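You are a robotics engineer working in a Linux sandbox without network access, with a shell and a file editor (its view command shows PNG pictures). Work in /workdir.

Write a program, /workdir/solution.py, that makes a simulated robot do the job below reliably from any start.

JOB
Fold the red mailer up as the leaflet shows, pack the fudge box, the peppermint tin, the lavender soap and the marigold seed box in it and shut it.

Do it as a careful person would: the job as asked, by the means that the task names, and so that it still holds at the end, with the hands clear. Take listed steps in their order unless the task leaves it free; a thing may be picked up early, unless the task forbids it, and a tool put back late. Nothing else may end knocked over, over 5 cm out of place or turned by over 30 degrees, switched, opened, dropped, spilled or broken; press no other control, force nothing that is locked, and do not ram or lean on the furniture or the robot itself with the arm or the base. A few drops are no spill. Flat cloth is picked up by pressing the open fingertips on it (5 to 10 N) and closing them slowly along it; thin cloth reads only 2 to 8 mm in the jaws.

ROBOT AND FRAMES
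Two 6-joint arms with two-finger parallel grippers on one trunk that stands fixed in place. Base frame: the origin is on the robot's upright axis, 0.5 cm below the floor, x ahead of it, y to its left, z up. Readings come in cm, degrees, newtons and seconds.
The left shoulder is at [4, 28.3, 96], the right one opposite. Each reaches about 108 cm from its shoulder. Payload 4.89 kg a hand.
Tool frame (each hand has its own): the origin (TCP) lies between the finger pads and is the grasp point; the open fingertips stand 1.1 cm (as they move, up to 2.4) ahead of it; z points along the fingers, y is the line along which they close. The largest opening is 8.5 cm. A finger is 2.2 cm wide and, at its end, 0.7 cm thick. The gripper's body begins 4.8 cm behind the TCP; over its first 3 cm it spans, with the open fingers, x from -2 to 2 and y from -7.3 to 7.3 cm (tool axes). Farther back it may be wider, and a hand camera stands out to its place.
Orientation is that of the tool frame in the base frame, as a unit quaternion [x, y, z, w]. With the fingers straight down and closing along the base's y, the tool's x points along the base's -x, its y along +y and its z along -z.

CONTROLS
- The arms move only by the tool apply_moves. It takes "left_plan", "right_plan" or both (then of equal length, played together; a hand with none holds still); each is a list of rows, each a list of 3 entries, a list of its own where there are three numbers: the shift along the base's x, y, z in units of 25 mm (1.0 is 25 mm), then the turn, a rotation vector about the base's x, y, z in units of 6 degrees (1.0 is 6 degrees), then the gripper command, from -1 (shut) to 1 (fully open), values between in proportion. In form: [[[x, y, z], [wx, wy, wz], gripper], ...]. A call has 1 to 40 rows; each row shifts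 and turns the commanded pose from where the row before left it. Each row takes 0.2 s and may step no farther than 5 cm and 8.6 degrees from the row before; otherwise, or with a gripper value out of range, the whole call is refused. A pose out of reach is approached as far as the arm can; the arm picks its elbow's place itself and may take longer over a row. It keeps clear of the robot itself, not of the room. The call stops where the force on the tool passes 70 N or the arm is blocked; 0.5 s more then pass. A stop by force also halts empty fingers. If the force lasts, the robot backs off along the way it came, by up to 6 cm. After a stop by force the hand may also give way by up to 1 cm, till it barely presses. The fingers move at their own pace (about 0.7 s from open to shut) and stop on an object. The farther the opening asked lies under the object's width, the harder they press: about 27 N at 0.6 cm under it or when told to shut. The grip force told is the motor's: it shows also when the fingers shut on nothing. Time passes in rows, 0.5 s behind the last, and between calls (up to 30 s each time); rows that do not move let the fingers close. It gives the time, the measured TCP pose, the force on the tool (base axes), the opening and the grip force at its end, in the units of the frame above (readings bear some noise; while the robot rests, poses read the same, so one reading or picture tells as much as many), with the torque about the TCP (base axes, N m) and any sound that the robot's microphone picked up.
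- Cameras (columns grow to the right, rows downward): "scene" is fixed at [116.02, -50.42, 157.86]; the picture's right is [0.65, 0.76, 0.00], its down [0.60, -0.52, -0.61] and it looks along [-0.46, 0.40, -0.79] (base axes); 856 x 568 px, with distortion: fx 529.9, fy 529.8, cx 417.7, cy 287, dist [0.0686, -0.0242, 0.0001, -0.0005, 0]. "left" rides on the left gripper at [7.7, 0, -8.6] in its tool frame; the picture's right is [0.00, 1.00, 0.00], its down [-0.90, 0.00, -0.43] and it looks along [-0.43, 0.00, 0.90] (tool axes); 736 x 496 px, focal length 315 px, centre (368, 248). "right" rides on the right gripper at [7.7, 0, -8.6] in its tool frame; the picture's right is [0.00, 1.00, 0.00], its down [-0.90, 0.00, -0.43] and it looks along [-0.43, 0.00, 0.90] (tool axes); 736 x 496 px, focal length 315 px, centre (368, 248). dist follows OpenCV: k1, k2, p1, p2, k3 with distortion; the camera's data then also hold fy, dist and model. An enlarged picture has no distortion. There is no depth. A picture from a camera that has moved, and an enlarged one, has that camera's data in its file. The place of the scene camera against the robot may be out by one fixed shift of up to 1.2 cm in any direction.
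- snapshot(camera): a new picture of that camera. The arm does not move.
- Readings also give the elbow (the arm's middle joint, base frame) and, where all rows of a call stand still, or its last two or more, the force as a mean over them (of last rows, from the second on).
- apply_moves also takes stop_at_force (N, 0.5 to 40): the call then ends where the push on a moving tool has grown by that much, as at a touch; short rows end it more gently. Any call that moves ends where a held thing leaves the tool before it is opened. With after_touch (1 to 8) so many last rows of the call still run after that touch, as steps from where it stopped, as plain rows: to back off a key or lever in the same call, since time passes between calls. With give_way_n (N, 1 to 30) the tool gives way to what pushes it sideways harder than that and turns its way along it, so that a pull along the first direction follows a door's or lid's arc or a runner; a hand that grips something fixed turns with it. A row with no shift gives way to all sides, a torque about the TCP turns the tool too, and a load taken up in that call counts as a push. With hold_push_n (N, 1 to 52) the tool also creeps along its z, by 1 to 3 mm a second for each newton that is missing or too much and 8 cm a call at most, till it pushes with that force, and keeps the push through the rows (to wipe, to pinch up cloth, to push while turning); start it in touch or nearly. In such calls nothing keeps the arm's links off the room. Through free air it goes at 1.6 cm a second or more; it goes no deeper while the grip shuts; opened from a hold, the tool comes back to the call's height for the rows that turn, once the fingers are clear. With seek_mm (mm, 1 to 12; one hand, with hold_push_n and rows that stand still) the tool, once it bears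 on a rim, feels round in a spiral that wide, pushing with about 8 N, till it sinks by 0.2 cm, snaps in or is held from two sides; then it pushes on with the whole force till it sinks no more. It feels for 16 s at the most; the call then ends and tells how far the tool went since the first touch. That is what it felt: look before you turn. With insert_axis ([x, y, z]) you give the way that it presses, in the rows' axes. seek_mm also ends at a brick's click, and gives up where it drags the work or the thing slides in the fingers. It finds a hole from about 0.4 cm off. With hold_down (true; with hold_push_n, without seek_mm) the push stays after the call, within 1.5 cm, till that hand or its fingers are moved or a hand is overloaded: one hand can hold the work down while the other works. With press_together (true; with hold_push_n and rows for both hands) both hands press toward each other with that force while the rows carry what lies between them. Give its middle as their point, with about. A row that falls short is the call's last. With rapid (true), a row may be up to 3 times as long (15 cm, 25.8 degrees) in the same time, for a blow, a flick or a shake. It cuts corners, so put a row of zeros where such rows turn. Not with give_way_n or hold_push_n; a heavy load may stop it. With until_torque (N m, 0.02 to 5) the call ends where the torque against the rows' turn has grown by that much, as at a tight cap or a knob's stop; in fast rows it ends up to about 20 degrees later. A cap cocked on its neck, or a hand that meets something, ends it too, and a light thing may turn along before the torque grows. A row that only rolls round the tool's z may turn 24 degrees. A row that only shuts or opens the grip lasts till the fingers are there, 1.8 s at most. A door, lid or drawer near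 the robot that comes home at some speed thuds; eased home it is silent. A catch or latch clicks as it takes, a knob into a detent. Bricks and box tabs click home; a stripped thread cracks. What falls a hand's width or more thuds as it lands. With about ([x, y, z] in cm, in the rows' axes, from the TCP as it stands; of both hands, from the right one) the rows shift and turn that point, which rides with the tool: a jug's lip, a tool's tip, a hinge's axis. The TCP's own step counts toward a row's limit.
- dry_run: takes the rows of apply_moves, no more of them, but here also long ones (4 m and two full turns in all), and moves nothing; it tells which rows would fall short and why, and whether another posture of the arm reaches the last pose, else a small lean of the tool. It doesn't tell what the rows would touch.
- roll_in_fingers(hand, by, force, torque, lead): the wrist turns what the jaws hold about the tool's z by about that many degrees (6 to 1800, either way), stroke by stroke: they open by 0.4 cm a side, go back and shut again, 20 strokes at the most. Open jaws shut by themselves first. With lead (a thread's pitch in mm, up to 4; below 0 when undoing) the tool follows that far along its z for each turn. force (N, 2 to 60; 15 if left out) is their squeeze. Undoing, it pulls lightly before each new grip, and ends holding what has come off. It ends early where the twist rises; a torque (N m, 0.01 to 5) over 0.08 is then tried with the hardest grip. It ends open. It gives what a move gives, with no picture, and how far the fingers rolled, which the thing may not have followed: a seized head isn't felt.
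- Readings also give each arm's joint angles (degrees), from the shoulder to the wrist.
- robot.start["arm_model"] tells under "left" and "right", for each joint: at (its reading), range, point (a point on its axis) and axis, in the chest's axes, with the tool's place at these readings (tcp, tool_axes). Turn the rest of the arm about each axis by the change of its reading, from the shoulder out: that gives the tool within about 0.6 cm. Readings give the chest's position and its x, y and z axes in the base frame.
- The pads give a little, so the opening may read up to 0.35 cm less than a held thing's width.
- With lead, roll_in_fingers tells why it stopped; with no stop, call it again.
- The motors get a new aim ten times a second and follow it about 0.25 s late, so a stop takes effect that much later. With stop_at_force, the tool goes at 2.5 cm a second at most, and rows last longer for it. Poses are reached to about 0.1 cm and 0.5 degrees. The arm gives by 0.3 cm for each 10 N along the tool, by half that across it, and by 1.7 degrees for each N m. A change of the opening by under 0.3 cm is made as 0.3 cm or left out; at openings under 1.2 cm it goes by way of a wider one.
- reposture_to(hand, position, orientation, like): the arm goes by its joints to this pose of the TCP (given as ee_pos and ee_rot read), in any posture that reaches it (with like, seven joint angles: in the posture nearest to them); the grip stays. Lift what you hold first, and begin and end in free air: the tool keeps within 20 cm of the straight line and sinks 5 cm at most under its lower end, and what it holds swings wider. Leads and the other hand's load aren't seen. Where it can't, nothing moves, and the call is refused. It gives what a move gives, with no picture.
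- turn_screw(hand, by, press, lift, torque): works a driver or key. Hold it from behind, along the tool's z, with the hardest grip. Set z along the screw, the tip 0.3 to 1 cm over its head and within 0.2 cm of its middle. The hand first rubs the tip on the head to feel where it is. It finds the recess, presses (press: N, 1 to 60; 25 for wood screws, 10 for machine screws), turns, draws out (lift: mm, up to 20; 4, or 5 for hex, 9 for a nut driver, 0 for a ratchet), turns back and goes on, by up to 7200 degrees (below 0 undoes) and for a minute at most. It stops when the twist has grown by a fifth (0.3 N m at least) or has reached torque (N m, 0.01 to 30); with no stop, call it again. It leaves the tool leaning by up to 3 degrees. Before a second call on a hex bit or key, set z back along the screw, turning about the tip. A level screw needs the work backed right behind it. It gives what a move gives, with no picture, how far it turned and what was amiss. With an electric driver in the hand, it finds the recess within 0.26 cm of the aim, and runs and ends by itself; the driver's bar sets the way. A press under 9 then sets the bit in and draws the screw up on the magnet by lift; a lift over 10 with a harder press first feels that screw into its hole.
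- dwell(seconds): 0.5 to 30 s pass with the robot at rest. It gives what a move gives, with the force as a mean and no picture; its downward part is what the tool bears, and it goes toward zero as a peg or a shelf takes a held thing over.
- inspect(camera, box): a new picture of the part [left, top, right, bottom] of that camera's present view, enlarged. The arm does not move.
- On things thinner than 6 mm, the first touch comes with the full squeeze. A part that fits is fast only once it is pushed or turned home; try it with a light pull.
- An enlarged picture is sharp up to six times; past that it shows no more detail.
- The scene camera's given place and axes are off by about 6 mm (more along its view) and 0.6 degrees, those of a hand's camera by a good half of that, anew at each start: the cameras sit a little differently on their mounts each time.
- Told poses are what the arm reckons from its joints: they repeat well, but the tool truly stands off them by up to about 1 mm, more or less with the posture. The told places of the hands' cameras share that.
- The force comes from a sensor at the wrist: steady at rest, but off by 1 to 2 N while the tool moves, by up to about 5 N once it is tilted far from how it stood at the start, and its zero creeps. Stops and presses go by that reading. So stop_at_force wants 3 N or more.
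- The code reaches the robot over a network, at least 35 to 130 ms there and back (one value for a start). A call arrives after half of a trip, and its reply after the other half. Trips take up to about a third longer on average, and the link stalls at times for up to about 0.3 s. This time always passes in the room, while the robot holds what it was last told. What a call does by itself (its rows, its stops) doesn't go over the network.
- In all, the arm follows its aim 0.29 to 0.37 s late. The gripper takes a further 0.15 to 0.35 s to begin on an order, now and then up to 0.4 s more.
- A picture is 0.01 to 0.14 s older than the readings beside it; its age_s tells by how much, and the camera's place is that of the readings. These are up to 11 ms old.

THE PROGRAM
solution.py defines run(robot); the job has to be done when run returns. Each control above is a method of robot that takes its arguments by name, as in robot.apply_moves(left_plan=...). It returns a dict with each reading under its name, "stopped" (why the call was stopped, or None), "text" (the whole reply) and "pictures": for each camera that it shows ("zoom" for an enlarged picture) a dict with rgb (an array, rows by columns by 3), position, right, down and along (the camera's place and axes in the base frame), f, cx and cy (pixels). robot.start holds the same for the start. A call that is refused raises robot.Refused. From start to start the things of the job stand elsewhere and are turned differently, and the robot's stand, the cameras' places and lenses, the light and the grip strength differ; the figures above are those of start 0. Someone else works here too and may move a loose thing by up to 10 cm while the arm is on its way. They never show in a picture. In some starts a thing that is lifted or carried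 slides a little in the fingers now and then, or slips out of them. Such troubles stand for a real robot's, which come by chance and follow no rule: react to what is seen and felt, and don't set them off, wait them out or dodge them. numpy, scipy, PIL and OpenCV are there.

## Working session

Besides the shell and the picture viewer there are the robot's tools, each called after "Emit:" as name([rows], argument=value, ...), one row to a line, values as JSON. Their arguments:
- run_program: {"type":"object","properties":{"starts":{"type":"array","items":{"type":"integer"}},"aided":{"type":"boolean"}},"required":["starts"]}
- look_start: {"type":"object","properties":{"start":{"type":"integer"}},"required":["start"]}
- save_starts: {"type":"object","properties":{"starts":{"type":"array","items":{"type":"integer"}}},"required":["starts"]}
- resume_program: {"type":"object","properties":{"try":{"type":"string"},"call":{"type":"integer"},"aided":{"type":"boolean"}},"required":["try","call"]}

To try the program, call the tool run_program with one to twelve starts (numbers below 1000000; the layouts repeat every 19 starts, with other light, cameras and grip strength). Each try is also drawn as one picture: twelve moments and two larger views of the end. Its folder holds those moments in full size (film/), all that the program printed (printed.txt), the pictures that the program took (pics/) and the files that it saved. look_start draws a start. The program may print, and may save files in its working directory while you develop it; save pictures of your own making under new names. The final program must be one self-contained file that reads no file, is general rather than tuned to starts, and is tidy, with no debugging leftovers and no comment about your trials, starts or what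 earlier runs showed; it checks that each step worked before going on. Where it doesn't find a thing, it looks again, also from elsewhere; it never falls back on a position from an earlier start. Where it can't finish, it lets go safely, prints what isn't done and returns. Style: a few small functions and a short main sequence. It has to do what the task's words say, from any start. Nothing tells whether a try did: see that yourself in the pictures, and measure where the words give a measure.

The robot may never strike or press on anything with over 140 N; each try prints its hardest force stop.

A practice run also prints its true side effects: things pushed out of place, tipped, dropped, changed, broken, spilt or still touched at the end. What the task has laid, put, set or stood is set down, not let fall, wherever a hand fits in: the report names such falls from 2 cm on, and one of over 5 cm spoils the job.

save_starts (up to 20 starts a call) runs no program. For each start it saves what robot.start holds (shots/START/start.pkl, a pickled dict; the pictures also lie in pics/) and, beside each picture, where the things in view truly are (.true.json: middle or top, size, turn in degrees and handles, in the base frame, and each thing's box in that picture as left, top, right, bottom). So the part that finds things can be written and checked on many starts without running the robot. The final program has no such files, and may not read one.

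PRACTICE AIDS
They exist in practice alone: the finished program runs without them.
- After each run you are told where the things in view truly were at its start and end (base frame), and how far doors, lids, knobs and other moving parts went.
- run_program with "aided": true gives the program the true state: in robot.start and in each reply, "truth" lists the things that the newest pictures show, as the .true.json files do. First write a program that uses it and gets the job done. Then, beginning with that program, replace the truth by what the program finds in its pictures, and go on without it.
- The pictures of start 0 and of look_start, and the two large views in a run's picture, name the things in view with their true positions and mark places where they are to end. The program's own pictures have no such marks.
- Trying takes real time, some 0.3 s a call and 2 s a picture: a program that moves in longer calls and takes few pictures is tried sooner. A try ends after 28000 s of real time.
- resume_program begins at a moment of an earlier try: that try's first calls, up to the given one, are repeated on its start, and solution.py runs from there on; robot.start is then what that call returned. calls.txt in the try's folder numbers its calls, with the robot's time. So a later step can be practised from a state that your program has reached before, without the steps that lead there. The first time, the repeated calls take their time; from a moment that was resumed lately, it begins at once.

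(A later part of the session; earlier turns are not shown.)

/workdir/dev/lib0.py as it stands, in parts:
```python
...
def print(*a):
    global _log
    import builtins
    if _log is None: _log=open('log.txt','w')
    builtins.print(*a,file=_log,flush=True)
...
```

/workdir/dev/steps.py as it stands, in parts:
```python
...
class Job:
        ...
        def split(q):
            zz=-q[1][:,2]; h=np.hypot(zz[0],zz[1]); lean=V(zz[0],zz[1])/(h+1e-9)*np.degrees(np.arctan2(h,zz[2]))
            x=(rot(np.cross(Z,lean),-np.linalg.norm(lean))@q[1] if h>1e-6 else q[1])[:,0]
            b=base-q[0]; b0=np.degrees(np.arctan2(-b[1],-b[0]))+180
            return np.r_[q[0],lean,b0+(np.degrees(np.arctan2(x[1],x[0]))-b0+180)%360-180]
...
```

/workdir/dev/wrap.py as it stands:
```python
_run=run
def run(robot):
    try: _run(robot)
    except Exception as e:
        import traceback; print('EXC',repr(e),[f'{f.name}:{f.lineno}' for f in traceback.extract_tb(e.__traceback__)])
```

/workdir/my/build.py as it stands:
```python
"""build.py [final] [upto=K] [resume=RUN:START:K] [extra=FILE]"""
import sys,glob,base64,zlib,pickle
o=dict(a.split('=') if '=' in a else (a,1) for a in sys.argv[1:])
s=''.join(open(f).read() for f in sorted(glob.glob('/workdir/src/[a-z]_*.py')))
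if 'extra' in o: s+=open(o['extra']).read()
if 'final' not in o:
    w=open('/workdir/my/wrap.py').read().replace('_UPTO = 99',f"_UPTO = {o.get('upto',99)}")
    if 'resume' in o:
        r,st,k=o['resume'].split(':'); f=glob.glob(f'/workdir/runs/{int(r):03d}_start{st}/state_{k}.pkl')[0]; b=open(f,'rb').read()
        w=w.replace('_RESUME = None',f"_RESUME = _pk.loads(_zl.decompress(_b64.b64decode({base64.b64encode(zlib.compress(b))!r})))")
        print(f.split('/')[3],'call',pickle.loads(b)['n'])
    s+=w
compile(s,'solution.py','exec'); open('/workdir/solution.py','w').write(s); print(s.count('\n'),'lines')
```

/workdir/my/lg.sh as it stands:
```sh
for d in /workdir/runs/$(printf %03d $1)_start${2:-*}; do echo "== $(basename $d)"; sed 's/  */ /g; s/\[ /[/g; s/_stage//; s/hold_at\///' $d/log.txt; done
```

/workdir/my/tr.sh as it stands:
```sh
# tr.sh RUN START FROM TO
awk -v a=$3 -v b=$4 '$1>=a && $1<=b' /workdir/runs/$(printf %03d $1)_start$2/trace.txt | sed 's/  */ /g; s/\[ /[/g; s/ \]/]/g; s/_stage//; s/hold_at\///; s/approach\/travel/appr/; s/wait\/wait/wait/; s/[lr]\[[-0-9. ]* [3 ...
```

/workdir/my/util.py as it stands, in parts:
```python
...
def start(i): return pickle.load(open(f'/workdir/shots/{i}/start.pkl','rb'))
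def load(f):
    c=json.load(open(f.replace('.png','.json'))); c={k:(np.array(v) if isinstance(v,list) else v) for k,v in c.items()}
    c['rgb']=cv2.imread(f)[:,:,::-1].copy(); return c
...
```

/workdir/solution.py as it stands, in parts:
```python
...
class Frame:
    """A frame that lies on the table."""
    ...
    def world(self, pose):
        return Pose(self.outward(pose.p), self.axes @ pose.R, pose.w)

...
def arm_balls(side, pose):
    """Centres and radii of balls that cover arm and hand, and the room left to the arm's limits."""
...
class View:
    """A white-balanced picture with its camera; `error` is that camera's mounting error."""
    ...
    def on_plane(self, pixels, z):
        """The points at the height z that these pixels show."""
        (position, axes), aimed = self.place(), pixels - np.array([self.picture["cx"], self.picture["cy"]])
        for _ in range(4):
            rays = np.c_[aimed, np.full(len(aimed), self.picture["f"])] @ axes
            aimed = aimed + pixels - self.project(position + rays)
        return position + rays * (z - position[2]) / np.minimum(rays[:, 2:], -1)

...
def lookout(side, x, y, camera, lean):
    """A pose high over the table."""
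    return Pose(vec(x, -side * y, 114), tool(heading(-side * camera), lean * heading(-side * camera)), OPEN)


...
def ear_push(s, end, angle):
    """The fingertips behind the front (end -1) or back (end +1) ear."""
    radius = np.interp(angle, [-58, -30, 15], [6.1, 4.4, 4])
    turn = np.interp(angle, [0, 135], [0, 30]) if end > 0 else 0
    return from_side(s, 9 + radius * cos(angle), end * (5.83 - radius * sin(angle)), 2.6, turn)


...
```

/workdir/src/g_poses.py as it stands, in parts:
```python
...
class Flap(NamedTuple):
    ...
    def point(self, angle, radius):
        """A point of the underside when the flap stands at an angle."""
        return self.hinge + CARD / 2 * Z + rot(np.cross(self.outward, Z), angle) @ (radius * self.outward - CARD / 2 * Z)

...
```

Emit:
resume_program(try="054_start15", call=245, aided=true)

```text
start 15: the program ran to its end; ended at 428 s after 7 calls; force stops 0; side effects: gift box front is still touched; picture: runs/055_start15/film.png
truly, at the start (base frame, cm): red mailer middle [67.7, -5.6, 73.7], turned -9.0 degrees; fudge box middle [41.2, -14.4, 74.5], turned 69.0 degrees; red mailer inside top [67.8, -5.2, 73.8], turned -9.0 degrees; peppermint tin middle [40.9, 14.2, 74.4], turned 110.0 degrees; lavender soap middle [102.8, 0.6, 74.5], turned -70.0 degrees; marigold seed box middle [95.5, 11.9, 74.4], turned 49.0 degrees; mailer leaflet middle [68.4, 38.2, 86.8], turned 4.0 degrees; red mailer tuck flap middle [71.6, 19.8, 73.7], turned to -0.0 degrees (shut 90.0, open 0.0); red mailer front wall middle [66.4, -14.2, 73.7], turned to 0.0 degrees (shut 90.0, open 0.0); red mailer left front ear middle [55.0, -12.4, 73.7], turned to -0.0 degrees (shut 90.0, open 0.0); red mailer lid middle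 [70.3, 11.7, 73.7], turned to -0.0 degrees (shut 90.0, open 0.0); red mailer right front ear middle [77.7, -15.9, 73.7], turned to -0.0 degrees (shut 90.0, open 0.0); red mailer left lid wing middle [59.9, 13.3, 73.7], turned to 0.0 degrees (shut 90.0, open 0.0); red mailer right lid wing middle [80.7, 10.1, 73.7], turned to 0.0 degrees (shut 90.0, open 0.0); red mailer left outer wall middle [55.3, -3.7, 73.7], turned to -0.0 degrees (shut 90.0, open 0.0); red mailer left wall top middle [51.9, -3.2, 73.7], turned to 0.0 degrees (shut 90.0, open 0.0)
truly, at the end (base frame, cm): red mailer middle [56.7, -2.2, 73.7], turned -44.0 degrees; fudge box middle [41.2, -14.4, 74.5], turned 69.0 degrees; red mailer inside top [57.0, -1.9, 73.8], turned -44.0 degrees; peppermint tin middle [32.0, -7.1, 74.4], turned 118.0 degrees; lavender soap middle [102.8, 0.6, 74.5], turned -70.0 degrees; marigold seed box middle [95.5, 11.9, 74.4], turned 49.0 degrees; red mailer front wall middle [52.8, -6.2, 76.8], turned to 90.1 degrees (shut 90.0, open 0.0); red mailer right front ear middle [59.9, -14.9, 76.7], turned to -29.2 degrees (shut 90.0, open 0.0); red mailer left front ear middle [43.9, 0.8, 76.7], turned to -29.1 degrees (shut 90.0, open 0.0); red mailer left inner wall middle [42.9, 11.4, 73.7], turned to -0.0 degrees (shut 90.0, open 0.0); red mailer left wall top middle [45.3, 9.0, 73.7], turned to -0.0 degrees (shut 90.0, open 0.0); red mailer right outer wall middle [65.6, -10.9, 73.7], turned to 0.0 degrees (shut 90.0, open 0.0); red mailer left outer wall middle [47.8, 6.6, 73.7], turned to 0.1 degrees (shut 90.0, open 0.0); red mailer back wall middle [61.0, 2.2, 76.8], turned to 81.6 degrees (shut 90.0, open 0.0); red mailer right wall top middle [68.1, -13.4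, 73.7], turned to -0.2 degrees (shut 90.0, open 0.0); red mailer right back ear middle [69.8, -5.0, 76.5], turned to -24.1 degrees (shut 90.0, open 0.0)
truly, parts that move: red mailer tuck flap turns from 90 (shut) to 0 (open) degrees: -0 at the start, -0 to 2 on the way, 1 at the end; red mailer front wall turns from 90 (shut) to 0 (open) degrees: 0 at the start, 0 to 154.8 on the way, 90.1 at the end; red mailer left front ear turns from 90 (shut) to 0 (open) degrees: -0 at the start, -57.7 to -0 on the way, -29.1 at the end; red mailer lid turns from 90 (shut) to 0 (open) degrees: -0 at the start, -0.3 to 8.7 on the way, 0.3 at the end; red mailer right front ear turns from 90 (shut) to 0 (open) degrees: -0 at the start, -57.7 to -0 on the way, -29.2 at the end; red mailer left lid wing turns from 90 (shut) to 0 (open) degrees: 0 at the start, 0 to 0.1 on the way, 0.1 at the end; red mailer right lid wing turns from 90 (shut) to 0 (open) degrees: 0 at the start, 0 to 0.3 on the way, 0.3 at the end; red mailer left outer wall turns from 90 (shut) to 0 (open) degrees: -0 at the start, -0 to 1 on the way, 0.1 at the end
```

```bash
cd /workdir && sh my/lg.sh 55
```

```text
== 055_start15
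#0 e call 250 t=424
left hand would fall short: row 4 (row 4: the arm would meet the robot's body; short by 1.0 cm and 0.0 degrees; another posture of the arm reaches the last pose)
[6.3 7. 7.6 7.5 8.9 10.1] [23. 15.9 93.3] [17.4 19.3 85.7] [24.1 30.2 85.7]
an arm was held up: out of reach
left_joint angles: [29.4, 50.0, 0.0, 146.9, 246.0, 78.1, 80.2] | left_elbow: [34.0, 25.42, 123.3] | left hand out of reach, approached as far as the arm can: row 4 (row 4: the arm would meet the robot's body; short by 1.0 cm and 0.0 degrees) | left joints allow a turn about the tool's z of: [250.0, -90.0]
END 251 t=428 bw=82 fw=90 lbe=84 lfe=-29 rbe=-24 rfe=-29
```

```bash
cd /workdir && ls shots | tr '\n' ' '; python3 - <<'EOF'
from PIL import Image
import glob
ims=[Image.open(f'shots/{s}/pics/000_scene.png').crop((0,0,430,400)) for s in (14,0,12)]
W=Image.new('RGB',(1290,400))
for k,i in enumerate(ims): W.paste(i,(430*k,0))
W.point(lambda v:255*(v/255)**.6).save('/tmp/a.png')
EOF
```

```text
0 1 10 11 12 13 14 15 16 17 18 19 2 20 21 28 3 32 33 36 37 38 4 47 5 51 55 6 7 8 9 
```

View /tmp/a.png

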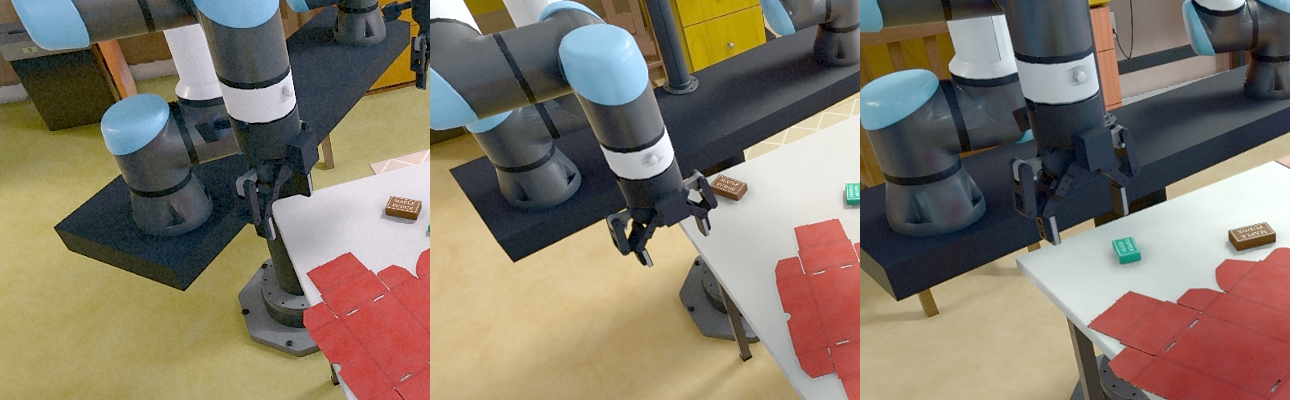

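```bash
cd /workdir && python3 my/build.py final && cat > /tmp/t1.py <<'EOF'
import sys,pickle; sys.path.insert(0,'/workdir')
from solution import *
np.set_printoptions(precision=1,suppress=True)
for s,px in ((0,[(75,237),(19,168),(250,85),(428,90)]),(14,[(54,228),(183,275),(410,40),(121,173)])):
    st=pickle.load(open(f'/workdir/shots/{s}/start.pkl','rb'))
    v=View('scene',st['pictures']['scene'],np.zeros(6),{1:lookout(1,50,40,100,0)})
    print(v.on_plane(np.array(px,float),79.75).tolist() and v.on_plane(np.array(px,float),79.75)[:,:2].ravel())
for st,o,yaw,p in ((14,(44.1,-20.6,74.85),-30,(-18.4,-6.9,5.1)),(13,(53.4,-7.8,73.55),-55,(-18.2,-10.2,4.3)),(15,(56.6,-2,73.55),-44,(-18.2,-9.6,4.4)),(11,(54.1,-5.5,74),-49,(-18.1,-10.4,4.4))):
    P=Frame(o,yaw).world(ear_push(-1,-1,-58)._replace(p=np.array(p)))
    c,r,sp=arm_balls(-1,P)
    gap=np.hypot(np.maximum(c[:,0]-16,0),np.maximum(c[:,2]-79.75,0))-r
    k=np.argsort(gap)[:3]; print(st,k,c[k].ravel(),gap[k])
EOF
python3 /tmp/t1.py; sh my/lg.sh 54 12 | cut -c1-130 | head -32;  sh my/tr.sh 54 12 105 106
```

```text
1775 lines
[ 17.6 -53.9 -10.2 -55.3  -7.2  -1.1  23.9  32.5]
[-10.4 -56.7  19.8 -57.2  23.2  40.4 -10.5 -38.3]
14 [18 11  7] [ 18.2 -13.6  80.6  18.4 -13.7  86.1   6.3  -1.   88.8] [0.3 2.8 3.1]
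13 [7 6 5] [18.  19.8 86.1 21.2 25.3 86.1 24.3 30.9 86.1] [0.7 3.7 5.4]
15 [7 6 5] [17.8 19.9 85.9 21.  25.4 85.9 24.1 30.9 85.9] [0.5 3.4 5.2]
11 [7 6 5] [16.7 18.9 86.4 20.2 24.2 86.4 23.7 29.6 86.4] [0.7 3.4 5.2]
== 054_start12
#0 finding the things call 0 t=0
 loc 12 p6 feel_table 0.1 n395 e[1 -1 5] 0 
 sight p6 fudge True [44.8 -4.8] 247 e[1. -1.] 1 ds[-0.5 -0.3 0. ] tilt0
 sight p6 peppe True [32.2 -23.2] 157 e[2. -1.] -1 ds[-0.3 -0.3 -0. ] tilt0
 sight p6 laven True [93.8 -35.4] 33 e[5. 1.] 0 ds[-0.2 -0.4 -0.2] tilt0
 sight p6 marig True [102.9 -10. ] 132 e[3. -8.] -1 ds[-0.3 -0.1 0.1] tilt0
#1 the front wall call 17 t=30
 place 15 [64. -28.4] 15
 place 19 [60. -20.4] -111
 place 20 [46. -20.4] -69
 place 15 [64. -28.4] 15
 sight p7 fudge True [44.4 -5. ] 67 e[2. -1.] 1 ds[-0.6 -0.3 -0. ] tilt0
 24 front/push_blank/clear_zone/move_aside/pick_up/squeeze heard: crack
 loc 51 p14 calibrate 0.3 n487 e[1 2 0] 0 
 loc 57 p18 press 0.1 n591 e[-1 0 0] 0 
 loc 64 p21 fold_front/get_under/pry 0.1 n402 e[0 0 0] 0 
 loc 83 p24 measure 0.2 n670 e[0 -1 0] 0 fw=88 lfe=-30 rfe=-30
 meas 83 p24 front:90 | 
#2 the back wall call 83 t=157
 place 10 [54.2 -24.3] -33
 place 10 [46.2 -20.3] -69
 place 10 [54.2 -24.3] -33
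 sight p25 peppe True [32. -23.] 336 e[1. -0.] 0 ds[-0.5 -0.1 0.1] tilt0
 loc 103 p28 pinch 0.0 n385 e[0 -1 0] 0 
 TROUBLE 106 an arm was held up: out of reach ['back', 'hold_at', 'move']
 loc 113 p31 measure 13.3 n660 e[0 -2 0] -0 
 meas 113 p31 back:0 front:90 | 
#2 the back wall call 113 t=222
 place 9 [53.9 -24.5] -40
 place 10 [45.9 -20.5] -70
 place 9 [53.9 -24.5] -40
105 back/pinch r[4.5 -5.9 5.8] F[0 0 0] w0.28 g76 e[0 -1 0] 0 
106 back/hold_at r[-6.1 -11.7 5.8] F[0 0 2] w0.28 g77 e[-78 -45 0] -25 
```

```bash
cd /workdir && for n in fudge marig peppe laven; do echo $n: $(for d in runs/04[0-3]_* runs/054_*; do sed 's/  */ /g; s/\[ /[/g' $d/log.txt | awk '/^#1/,0' | grep "sight.* $n True" | sed 's/.*ds\[[^ ]* \([^ ]*\) .*/\1/'; done | sort -n | uniq -c | awk '{printf "%s×%s ",$2,$1}'); done; sh my/tr.sh 54 12 23 26; sh my/tr.sh 54 7 520 545;  sh my/lg.sh 54 7 | awk '/^#13/,/^#14/' | cut -c1-120
```

```text
fudge: -0.3×1 -0.2×7 -0.1×9 -0.×4
marig: -0.4×1 -0.3×2 -0.2×4 -0.1×8 -0.×3 0.×4 0.1×1
peppe: -2.2×1 -0.4×4 -0.3×2 -0.2×10 -0.1×19
laven: -0.4×3 -0.3×3 -0.2×1 -0.1×10 -0.×1
23 move_aside/pick_up r[-13.4 27. 2.9] F[0 1 0] w6.83 e[1 -1 0] 0 
24 pick_up/squeeze r[-13.4 27. 2.9] F[0 1 0] w3.96 g6 e[1 -1 0] 0 
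25 squeeze/wait r[-13.4 27. 2.9] F[0 1 0] w3.96 g5 e[1 -1 0] 0 
26 move_aside/pick_up r[-13.4 27. 4.4] F[0 0 -2] w3.96 g5 e[1 -1 0] 0 
520 pack/set_down r[-2.8 -0.2 3.5] F[1 -1 0] w4.37 g5 e[1 -1 0] -0 
521 pack/set_down r[-2.8 -0.2 3.5] F[1 0 1] w5.4 e[1 -1 0] -0 
522 pack/set_down r[-2.9 -0.2 6.5] F[1 0 0] w5.4 e[1 -1 0] -0 
523 pack/set_down r[-2.8 -9.5 13.6] F[1 0 1] w5.4 e[1 -1 0] -0 
524 lies_inside/travel r[-0. -1.4 14.1] F[0 -1 1] w8.47 e[1 -1 0] -0 
525 travel/wait r[-0. -1.4 14.1] F[0 -1 1] w8.47 e[1 -1 0] -0 
527 rest/travel e[1 -1 0] -0 
528 travel/wait e[1 -1 0] -0 
529 pick_up/travel l[15. 26.1 12.8] F[-1 0 0] w8.47 e[1 -1 0] -0 
530 travel/wait l[14.9 26.1 12.8] F[0 0 0] w8.47 e[1 -1 0] -0 
532 pick_up/travel l[16.4 26.9 7.] F[0 0 1] w8.47 e[1 -1 0] -0 
533 travel/wait l[16.4 26.9 7.] F[0 0 1] w8.47 e[1 -1 0] -0 
534 pack/pick_up l[16.3 26.9 2.9] F[0 0 1] w6.27 e[1 -1 0] -0 
535 pick_up/squeeze l[16.3 26.9 2.9] F[0 0 1] w3.72 g16 e[1 -1 0] -0 
536 squeeze/wait l[16.3 26.9 2.9] F[0 0 1] w3.72 g16 e[1 -1 0] -0 
537 pack/pick_up l[16.3 26.9 4.5] F[-1 0 0] w3.72 g16 e[1 -1 0] -0 
538 pack/travel l[18. 12.1 19.5] F[-1 0 1] w3.08 e[1 -1 0] -0 
539 travel/wait l[18. 12.1 19.5] F[0 0 1] w3.19 e[1 -1 0] -0 
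543 holds/wait l[18. 12.1 19.5] F[0 0 1] w3.19 e[2 -1 0] 0 
544 holds/wait l[18. 12.1 19.5] F[0 0 1] w3.19 e[2 -1 0] 0 
545 holds/wait l[18. 12.1 19.5] F[0 0 1] w3.19 e[2 -1 0] 0 
#13 packing the peppermint tin call 528 t=1030
 sight p105 peppe True [87.9 -2.9] 152 e[-0. -1.] -0 ds[-0.6 -0.1 0.2] tilt0
 STOP 538 pack/travel stopped in row 11 (left hand): the held thing left the tool;
 538 pack/travel heard: thud
 loc 542 p108 pack 0.1 n265 e[2 -1 0] 0 
 sight p111 peppe True [78.7 -13.1] 160 e[-52. -128.] -8 ds[-0. -0.2 -0.1] tilt0
 sight p112 peppe True [78.9 -13.1] 161 e[-52. -126.] -9 ds[-0.7 -0.1 0.2] tilt0
 loc 572 p115 pack 0.1 n285 e[1 -1 0] -0 
 inside True [-3.2 0.5 3. ] 180
#14 packing the lavender soap call 584 t=1123
```

```bash
cd /workdir && grep -A2 -e 'peppe.*-2.2' runs/04[0-3]_*/log.txt runs/054_*/log.txt | grep sight | sed 's/  */ /g' | cut -c1-150; sh my/tr.sh 54 7 275 279 | sed 's/ l\[[^w]*w[0-9.]* g[0-9]*//';  sh my/tr.sh 54 7 308 313 | sed 's/ l\[[^w]*w[0-9.]* g[0-9]*//'; sh my/tr.sh 54 7 331 333 | sed 's/ l\[[^w]*w[0-9.]* g[0-9]*//';  sh my/tr.sh 54 7 360 368 | sed 's/ l\[[^w]*w[0-9.]* g[0-9]*//'; sh my/tr.sh 54 7 388 390 | sed 's/ r\[[^w]*w[0-9.]* g[0-9]*//';  sh my/tr.sh 54 7 409 413 | sed 's/ r\[[^w]*w[0-9.]* g[0-9]*//'
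```

```text
runs/043_start7/log.txt: sight p42 peppe True [39.7 -2.5] 127 e[-9. 11.] -33 ds[-0.6 -2.2 0.1] tilt0
runs/043_start7/log.txt- sight p43 peppe True [39.5 -3.9] 273 e[ 0. -1.] 1 ds[-0.3 -0.1 -0. ] tilt0
275 roll_side/appr r[25.5 -0.3 10.5] F[-1 0 2] w4.33 e[-2 0 1] 0 
276 appr/wait r[25.5 -0.3 10.5] F[-1 0 2] w4.37 e[-2 -1 1] 0 
277 roll/roll_side r[13.3 -0.3 12.8] F[1 1 4] w4.79 e[-3 0 1] 0 rbe=86 riw=7 row=68 rwt=7
278 roll/roll_side r[8.7 -0.1 8.4] F[2 -1 5] w7.14 g5 e[-3 0 1] 0 rwt=52
279 let_go r[8.8 -0.1 8.4] F[0 -1 2] w8.51 e[-3 0 1] 0 rbe=88 riw=9 row=82 rwt=80
308 roll/roll_side r[7.7 -0.4 3.] F[-4 0 4] w4.98 g7 e[-3 1 1] -1 
309 roll/roll_side r[7.9 -0.4 3.2] F[-7 0 3] w4.98 g5 e[-2 2 1] -2 
310 roll/roll_side r[8. -0.5 3.2] F[-8 1 4] w5.17 g5 e[-2 2 1] -2 
311 roll/roll_side r[8.5 -0.5 3.3] F[-20 -3 2] w6.31 g9 e[-2 2 1] -2 riw=73
312 expect/wait r[8.5 -0.5 3.3] F[-20 -3 2] w6.27 g9 e[-2 2 1] -2 rwt=91
313 expect/wait r[8.5 -0.5 3.3] F[-20 -3 2] w6.27 g9 e[-2 2 1] -2 
331 expect/wait r[8.5 -0.5 3.3] F[-19 -3 2] w6.23 g8 e[-2 2 1] -2 
332 let_go r[8.7 -0.5 3.2] F[-1 1 1] w8.28 e[-9 1 1] 0 riw=66 rwt=81
333 let_go r[8.7 -0.5 9.1] F[0 0 1] w8.28 e[-11 0 1] 0 rbe=83 riw=46 row=50 rwt=53
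360 roll/roll_side r[8.1 -0.2 3.8] F[0 0 2] w3.5 e[0 -1 1] -1 rbe=89 riw=71 row=89 rwt=85
361 roll/roll_side r[9. -0.3 3.2] F[-2 0 -2] w1.48 g19 e[3 0 2] -1 tilt1 riw=104 rwt=71
362 expect/wait r[9. -0.3 3.2] F[-1 0 -2] w1.44 g17 e[3 0 2] -1 tilt1 
363 expect/wait r[9.1 -0.3 3.2] F[1 1 -4] w0.91 g18 e[1 0 2] -1 tilt1 riw=110
364 roll/roll_side r[9.1 -0.3 3.8] F[0 0 0] w3.04 e[0 -1 1] -1 riw=105 rwt=74
365 roll/roll_side r[9.1 -0.3 11.3] F[0 0 0] w3.04 e[0 -1 1] -1 
366 seat_tabs/appr r[11.2 -0. 10.] F[0 -1 2] w1.44 e[0 -1 1] -1 
367 appr/wait r[11.2 -0. 10.] F[0 0 2] w1.44 e[0 -1 1] -1 
368 roll/seat_tabs r[11.3 0. 7.2] F[-2 -4 27] w1.79 g11 e[0 -1 1] -1 riw=92 rwt=88
388 roll/roll_side l[-9. -0.3 9.7] F[-1 -1 2] w3.76 e[1 0 1] -1 lbe=86 low=64 lwt=87
389 roll/roll_side l[-8.5 -0.3 8.9] F[0 -1 4] w3.34 e[1 0 1] -1 lbe=92 liw=13 lwt=96
390 let_go l[-8.6 -0.2 8.8] F[-1 -1 1] w5.36 e[1 0 1] -1 lbe=87 liw=11 low=70 lwt=90
409 roll/roll_side l[-13.2 -0.3 8.8] F[-2 -1 0] w4.33 e[0 -1 1] 0 lbe=88 low=75 lwt=56
410 roll/roll_side l[-8.1 -0.3 3.8] F[1 0 3] w3.46 e[0 -1 1] -1 lbe=90 liw=57 low=90 lwt=99
411 roll/roll_side l[-8.8 -0.4 3.4] F[9 0 1] w2.2 g24 e[-4 -1 2] 0 tilt1 lfe=90 liw=86 lwt=82
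412 expect/wait l[-8.9 -0.4 3.3] F[5 -1 2] w1.79 g19 e[-3 -1 2] 0 tilt1 liw=97 lwt=75
413 expect/wait l[-9.1 -0.4 3.3] F[0 0 0] w1.03 g19 e[-2 -1 1] 0 tilt1 liw=110 lwt=69
```

```bash
cd /workdir && for d in 043_start7 043_start5 054_start5 054_start9 054_start13 054_start15 054_start16 054_start18; do echo $d; grep -m2 'roll_stage/roll_side ' runs/$d/trace.txt | sed 's/  */ /g; s/\[ /[/g; s/ roll.* r\[/ r[/; s/ e\[[^]]*\]//'; done; for d in 054_start5 054_start7 054_start9 054_start13 054_start15 054_start16 054_start18; do grep 'meas.*outer' runs/$d/log.txt | sed 's/.*outer//; s/[a-z]*[^o].=[-0-9]*//g' | tr '\n' ' '; echo; done
```

```text
043_start7
283 r[13.2 -0.4 12.7] F[1 0 2] w4.33 0 rbe=89 riw=3 row=86 rwt=4
284 r[8.1 -0.3 3.8] F[-1 1 2] w3.38 g1 0 rfe=89 riw=60 row=89 rwt=98
043_start5
393 r[13.2 -0.2 12.8] F[1 0 0] w4.32 0 rbe=89 riw=3 row=86 rwt=4
394 r[8.1 -0.3 3.8] F[-2 0 2] w3.45 g1 0 rfe=90 riw=61 row=89 rwt=95
054_start5
363 r[13.1 -0.4 12.8] F[0 0 1] w4.37 -0 row=39
364 r[8.2 -0.4 3.8] F[0 0 0] w3.45 1 bw=82 row=37
054_start9
393 r[13.2 -0.4 12.7] F[0 1 0] w4.31 -0 rbe=89 row=85 rwt=4
394 r[8. -0.4 3.8] F[-2 1 1] w3.47 g1 -0 riw=67 row=89 rwt=91
054_start13
388 r[13.1 -0.3 12.7] F[1 0 0] w4.35 0 rbe=89 row=86 rwt=4
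389 r[8.1 -0.4 3.8] F[-1 0 2] w3.4 0 rfe=90 riw=60 row=89 rwt=98
054_start15
437 r[13.2 -0.3 12.7] F[0 0 0] w4.29 -0 rbe=89 riw=3 row=86 rwt=4
438 r[8.1 -0.3 3.8] F[-1 -1 2] w3.44 -0 rfe=90 riw=57 row=89 rwt=98
054_start16
348 r[13.2 -0.3 12.7] F[1 -1 1] w4.32 1 rbe=89 riw=3 row=84 rwt=6
349 r[8.1 -0.3 3.8] F[-1 0 3] w3.4 1 rfe=90 riw=62 row=89 rwt=98
054_start18
353 r[13.2 -0.3 12.8] F[1 -1 0] w4.37 -0 rbe=89 row=86 rwt=4
354 r[8.1 -0.3 3.8] F[0 0 1] w3.39 g1 -0 rfe=90 riw=59 row=89 rwt=98
:48 |  :51 |  
:48 |  :48 |  
:45 |  :48 |  
:48 |  :48 |  
:48 |  :48 |  
:48 |  :51 |  
:48 |  :51 |  
```

```bash
cd /workdir && for s in 7 9 13 15 16 18; do echo "$s: $(awk '$1<470' runs/054_start$s/trace.txt | grep -E 'ear_stage|raise_stage|roll_stage' | grep -oE '^[0-9]+ | (bw|l|rlw|llw)=[-0-9]+' | tr -d '\n' | grep -oE '[0-9]+ ( (bw|l|rlw|llw)=-?[0-9]{1,2})+' | sed 's/.*\([0-9][0-9][0-9]\)  /\1:/' | tr '\n' ' ')"; done 2>/dev/null | head -0; python3 - <<'EOF'
import re
for s in (7,9,13,16):
    out=[]
    for l in open(f'/workdir/runs/054_start{s}/trace.txt'):
        if 'wing_stage' in l: break
        m=re.findall(r' ((?:bw|l|rlw|llw|row)=-?\d+)',l)
        if m and int(l.split()[0])>100: out.append(l.split()[0]+':'+','.join(m))
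    print(s,' '.join(out))
EOF
sh my/tr.sh 54 7 266 274; sh my/tr.sh 54 7 383 388
```

```text
7 103:l=2 104:bw=104,l=9 105:bw=134,l=1 106:bw=144 107:bw=149 108:bw=152,l=-3 109:bw=155,l=-10 111:bw=91,l=0 147:bw=88 152:bw=82 153:bw=78 182:bw=82 183:bw=79 215:row=3 216:row=31 217:row=88 221:row=45 270:bw=88,l=10 272:l=1 274:bw=85 277:row=68 279:row=82 282:row=46 283:bw=83 299:bw=88,l=10,rlw=2 301:l=1 302:row=35 303:bw=86 306:row=70 307:row=89 333:row=50 349:bw=84 352:l=7 354:l=1 359:row=56 360:row=89 372:bw=87
9 178:bw=69 180:bw=36 183:bw=30 198:l=2 199:bw=104,l=8 200:bw=135,l=1 201:bw=142 202:bw=147 203:bw=150 204:bw=153,l=-5 221:l=-3 242:bw=93,l=0 261:bw=87 266:bw=80 298:bw=78 329:row=6 330:row=36 331:row=86 335:row=44 386:l=4 388:l=1 390:bw=86 393:row=85 394:row=89 430:bw=89
13 144:bw=68 146:bw=36 149:bw=30 164:l=2 165:bw=103,l=9 166:bw=137,l=1 167:bw=142 168:bw=145 169:bw=147 170:bw=149 171:bw=151 172:l=-1 173:bw=153 174:l=-4 175:bw=156 176:l=-7 208:bw=96,l=0 226:bw=93 230:bw=91 232:bw=85 233:bw=80 291:bw=84 292:bw=78 325:row=2 326:row=6 327:row=36 328:row=87 330:bw=80 332:row=45 381:l=4 383:l=1 385:bw=85 388:row=86 389:row=89 399:bw=88
16 117:bw=69 119:bw=36 122:bw=30 137:l=2 138:bw=103,l=9 139:bw=138,l=1 140:bw=140 142:bw=143 144:bw=146 148:bw=148 151:bw=150 153:bw=152 157:l=-1 159:bw=154 161:l=-4 163:bw=156,l=-6 166:l=-8 167:bw=158 170:l=-10 181:bw=122,l=0 182:bw=98 217:bw=95 223:bw=85 254:bw=78 278:bw=80 286:row=4 287:row=31 288:row=86 292:row=44 340:bw=82 341:l=4 343:l=1 345:bw=86 348:row=84 349:row=89 359:bw=88
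266 roll/hold_at l[-4.7 -5.7 5.9] F[0 -1 4] w0.27 g23 e[-2 0 1] 0 
267 right_back/appr l[-4.7 -5.7 5.9] F[-1 -2 5] w0.27 g24 r[18.8 -0.1 16.6] F[0 -1 2] w0.0 g22 e[-2 0 1] 0 
268 appr/wait l[-4.7 -5.7 5.9] F[1 -1 2] w0.27 g23 r[18.8 -0.1 16.6] F[-1 -1 2] w0.0 g23 e[-2 0 1] -1 
269 roll/right_back l[-4.7 -5.7 5.9] F[0 -1 4] w0.27 g24 r[9.1 15.5 15.6] F[0 -1 2] w0.0 g23 e[-2 0 1] -1 
270 roll/right_back l[-4.7 -5.7 5.9] F[-1 -2 3] w0.3 g23 r[9.2 5.8 13.3] F[0 3 4] w0.0 g22 e[-1 -1 3] -1 tilt3 bw=88 fw=92 low=25 l=10
271 right_back/wait l[-4.7 -5.8 5.9] F[-2 -3 4] w0.3 g23 r[9.2 5.8 13.3] F[1 2 3] w0.0 g23 e[-1 -1 3] -1 tilt2 
272 roll/right_back l[-4.7 -5.7 5.9] F[-2 -2 7] w0.27 g24 r[9.2 1.5 13.3] F[0 0 2] w0.0 g23 e[-2 0 1] -1 fw=90 low=34 l=1
273 roll/right_back l[-4.8 -5.7 5.9] F[0 -1 2] w0.27 g22 r[9.2 4.9 13.3] F[-1 -1 2] w0.0 g23 e[-2 0 1] 0 
274 roll/right_back l[-4.7 -5.7 5.8] F[-3 -1 7] w0.27 g23 r[18.9 0. 19.6] F[-1 0 2] w0.0 g23 e[-2 -1 1] 0 bw=85
383 roll/hold_at r[9.1 -3.6 5.8] F[0 0 1] w0.95 g28 e[0 -1 1] 1 
384 roll/hold_at r[9. -3.7 5.8] F[0 -4 9] w0.95 g28 e[0 -1 1] 0 
385 roll_side/appr l[-25.5 -0.4 10.3] F[-1 -1 0] w4.29 r[9. -3.6 5.7] F[0 -2 7] w0.95 g28 e[0 -1 1] 0 
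386 appr/wait l[-25.5 -0.4 10.3] F[-1 -1 1] w4.29 r[9. -3.7 5.7] F[1 -2 5] w0.95 g28 e[0 -1 1] 0 
387 roll/roll_side l[-13.1 -0.2 12.9] F[-2 -2 5] w4.71 g1 r[9.1 -3.6 5.7] F[3 -2 10] w0.95 g28 e[1 0 1] -1 liw=7 low=69 lwt=8
388 roll/roll_side l[-9. -0.3 9.7] F[-1 -1 2] w3.76 r[9. -3.7 5.7] F[1 -1 2] w0.95 g28 e[1 0 1] -1 lbe=86 low=64 lwt=87
```

```bash
cd /workdir && sh my/tr.sh 54 5 331 336; sh my/tr.sh 54 5 401 408; echo; grep -E 'ear_stage|raise_stage' runs/054_start5/trace.txt | grep -E 'fold_ear|raise_side' | sed 's/  */ /g; s/\[ /[/g' | grep -oE '[lr]\[[^]]*\] F\[[^]]*\] w0\.[23][0-9]* g[0-9]*' | sed 's/\[[^]]*\] F//; s/ w.* g/g/' | tr '\n' ' ' | cut -c1-1300
```

```text
331 roll/pinch l[-4.7 -5.6 5.9] F[0 0 2] w6.0 e[-2 -2 1] -0 
332 roll/pinch l[-4.7 -5.6 6.] F[1 0 2] w0.28 g74 e[-2 0 1] -0 
333 roll/hold_at l[-5.4 -5.1 6.] F[-1 1 1] w0.28 g74 e[-3 0 1] -5 
334 roll/hold_at l[-4.7 -5.6 6.] F[-3 0 6] w0.28 g73 e[-2 0 1] 1 
335 right_back/appr l[-4.8 -5.6 6.] F[-2 -2 7] w0.28 g74 r[24.1 -8.1 23.8] F[1 0 -1] w0.0 g59 e[-3 0 1] 1 
336 let_go l[-4.8 -5.6 6.] F[0 0 1] w0.28 g74 r[24.2 -8.3 23.9] F[0 0 0] w2.0 e[-3 0 1] 1 
401 roll/hold_at l[-4.6 -5.7 5.9] F[0 0 2] w0.28 g74 e[1 -2 1] -0 
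402 roll/hold_at l[-4.7 -5.6 5.9] F[1 1 5] w0.28 g74 e[-2 0 1] -0 
403 right_back/appr l[-4.8 -5.7 5.9] F[1 0 6] w0.28 g74 r[18.9 0. 16.6] F[2 -1 0] w0.0 g64 e[-2 -1 1] -0 
404 appr/wait l[-4.8 -5.6 5.9] F[-9 -1 15] w0.28 g74 r[18.9 0. 16.6] F[2 -1 0] w0.0 g63 e[-2 -1 1] 1 
405 roll/right_back l[-4.8 -5.7 5.9] F[-16 -3 24] w0.28 g74 r[9.2 15.5 15.5] F[1 0 0] w0.0 g63 e[-2 -1 1] -0 
406 roll/right_back l[-4.8 -5.7 5.9] F[-2 -3 10] w0.28 g74 r[9.2 5.8 13.4] F[2 1 -1] w0.0 g64 e[-2 -1 3] -0 tilt2 bw=89 fw=92 low=36 l=10
407 right_back/wait l[-4.8 -5.7 5.9] F[-5 -3 14] w0.28 g74 r[9.2 5.8 13.3] F[1 1 0] w0.0 g63 e[-2 -1 3] -0 tilt2 
408 roll/right_back l[-4.7 -5.7 5.9] F[0 1 1] w0.28 g73 r[10.1 9.8 13.5] F[1 0 0] w0.0 g63 e[-2 0 1] 1 fw=90 l=2

r[-3 0 6]g73 r[1 0 6]g73 r[0 -1 6]g73 r[0 1 6]g74 r[-1 1 5]g73 r[0 -1 4]g73 r[-3 -1 6]g73 r[-1 -1 7]g74 r[-3 -1 6]g73 r[-3 0 6]g74 r[-2 -2 6]g73 r[-3 -1 7]g74 l[2 0 6]g73 l[2 0 6]g74 l[3 1 3]g74 l[1 0 7]g73 l[2 1 3]g74 l[1 1 2]g74 l[-1 1 4]g73 l[3 0 4]g73 l[2 -1 6]g74 l[-6 -2 13]g74 l[3 0 4]g73 l[-3 0 7]g73 l[-8 -3 24]g73 l[-8 -2 18]g74 l[-8 -2 15]g74 l[-9 -3 30]g74 l[-5 -1 11]g74 l[-3 0 7]g73 l[-11 -1 8]g74 l[-6 0 4]g74 l[-2 0 9]g74 l[-1 0 4]g73 l[-6 -1 15]g74 r[-1 -2 13]g74 r[-2 -1 10]g74 r[-3 0 7]g74 r[-4 0 6]g73 r[1 -3 10]g74 r[0 -2 8]g74 r[6 2 -1]g74 r[1 -1 7]g74 r[-1 -2 8]g73 r[0 -2 8]g73 r[0 -1 7]g74 
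```

```bash
cd /workdir && sh my/tr.sh 54 13 55 68; sh my/lg.sh 54 13 | awk '/^#1/,/^#2/' | grep -v sight | cut -c1-110 | head -24
```

```text
57 push_along/follow l[-15.7 7.7 2.4] F[0 -2 5] w0.0 g54 r[15.9 -7.8 2.5] F[3 -1 8] w0.0 g54 e[2 -6 0] -0 
58 push_along/follow l[-15.1 7.2 2.4] F[-1 1 3] w0.0 g54 r[15.2 -7.1 2.5] F[1 -2 3] w0.0 g54 e[1 -3 0] 1 
59 push_along/follow l[-12.8 1. 2.4] F[-2 -1 4] w0.0 g54 r[20. 7.1 2.4] F[0 -3 3] w0.0 g54 e[34 38 0] 35 
63 push_along/follow l[-13.5 -2.2 2.4] F[-2 0 5] w0.0 g54 r[19.3 4.3 2.4] F[2 -1 4] w0.0 g54 e[27 8 0] 35 
67 push_along/follow l[-16.4 2.3 2.4] F[0 1 1] w0.0 g54 r[16.6 -2.1 2.5] F[0 0 0] w0.0 g54 e[2 -4 0] 19 
68 let_go l[-16.5 2.5 2.4] F[-3 1 1] w0.0 g54 r[16.6 -2.2 2.6] F[2 -1 3] w2.04 e[1 -4 0] 18 
#1 the front wall call 17 t=30
 place 13 [60. -2.4] -63
 place 16 [52. -2.4] -93
 place 15 [54. -2.4] -69
 place 13 [60. -2.4] -63
 loc 56 p11 push_blank 0.8 n230 e[2 -6 0] -0 
 loc 62 p14 push_blank/push_along 0.6 n186 e[-2 -6 0] -1 
 loc 66 p17 push_blank/push_along 0.4 n180 e[-4 -3 0] -0 
 STOP 67 front/push_blank/push_along/follow stopped in row 5 (right hand): the force on the tool passed 
 TROUBLE 67 an arm was held up: stopped in row 5 (right hand): the force on the tool passed its limit at 72 N 
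 loc 78 p20 measure 4.7 n440 e[-5 0 0] -0 
 meas 78 p20 front:0 | 
#1 the front wall call 78 t=138
 place 1 [58.4 -4.4] -83
 place 10 [58.4 -4.4] -95
 place 9 [54.4 -2.4] -71
 place 1 [58.4 -4.4] -83
 loc 97 p27 calibrate 0.0 n431 e[-5 0 0] -0 
 loc 103 p31 press 0.0 n560 e[0 -1 0] -0 
 loc 110 p34 fold_front/get_under/pry 0.0 n408 e[-1 -1 0] -0 
 loc 129 p37 measure 0.3 n810 e[0 -1 0] 0 fw=88 lfe=-61 rfe=-31
 meas 129 p37 front:90 | 
#2 the back wall call 129 t=229
#10 the left lid wing call 453 t=826
```

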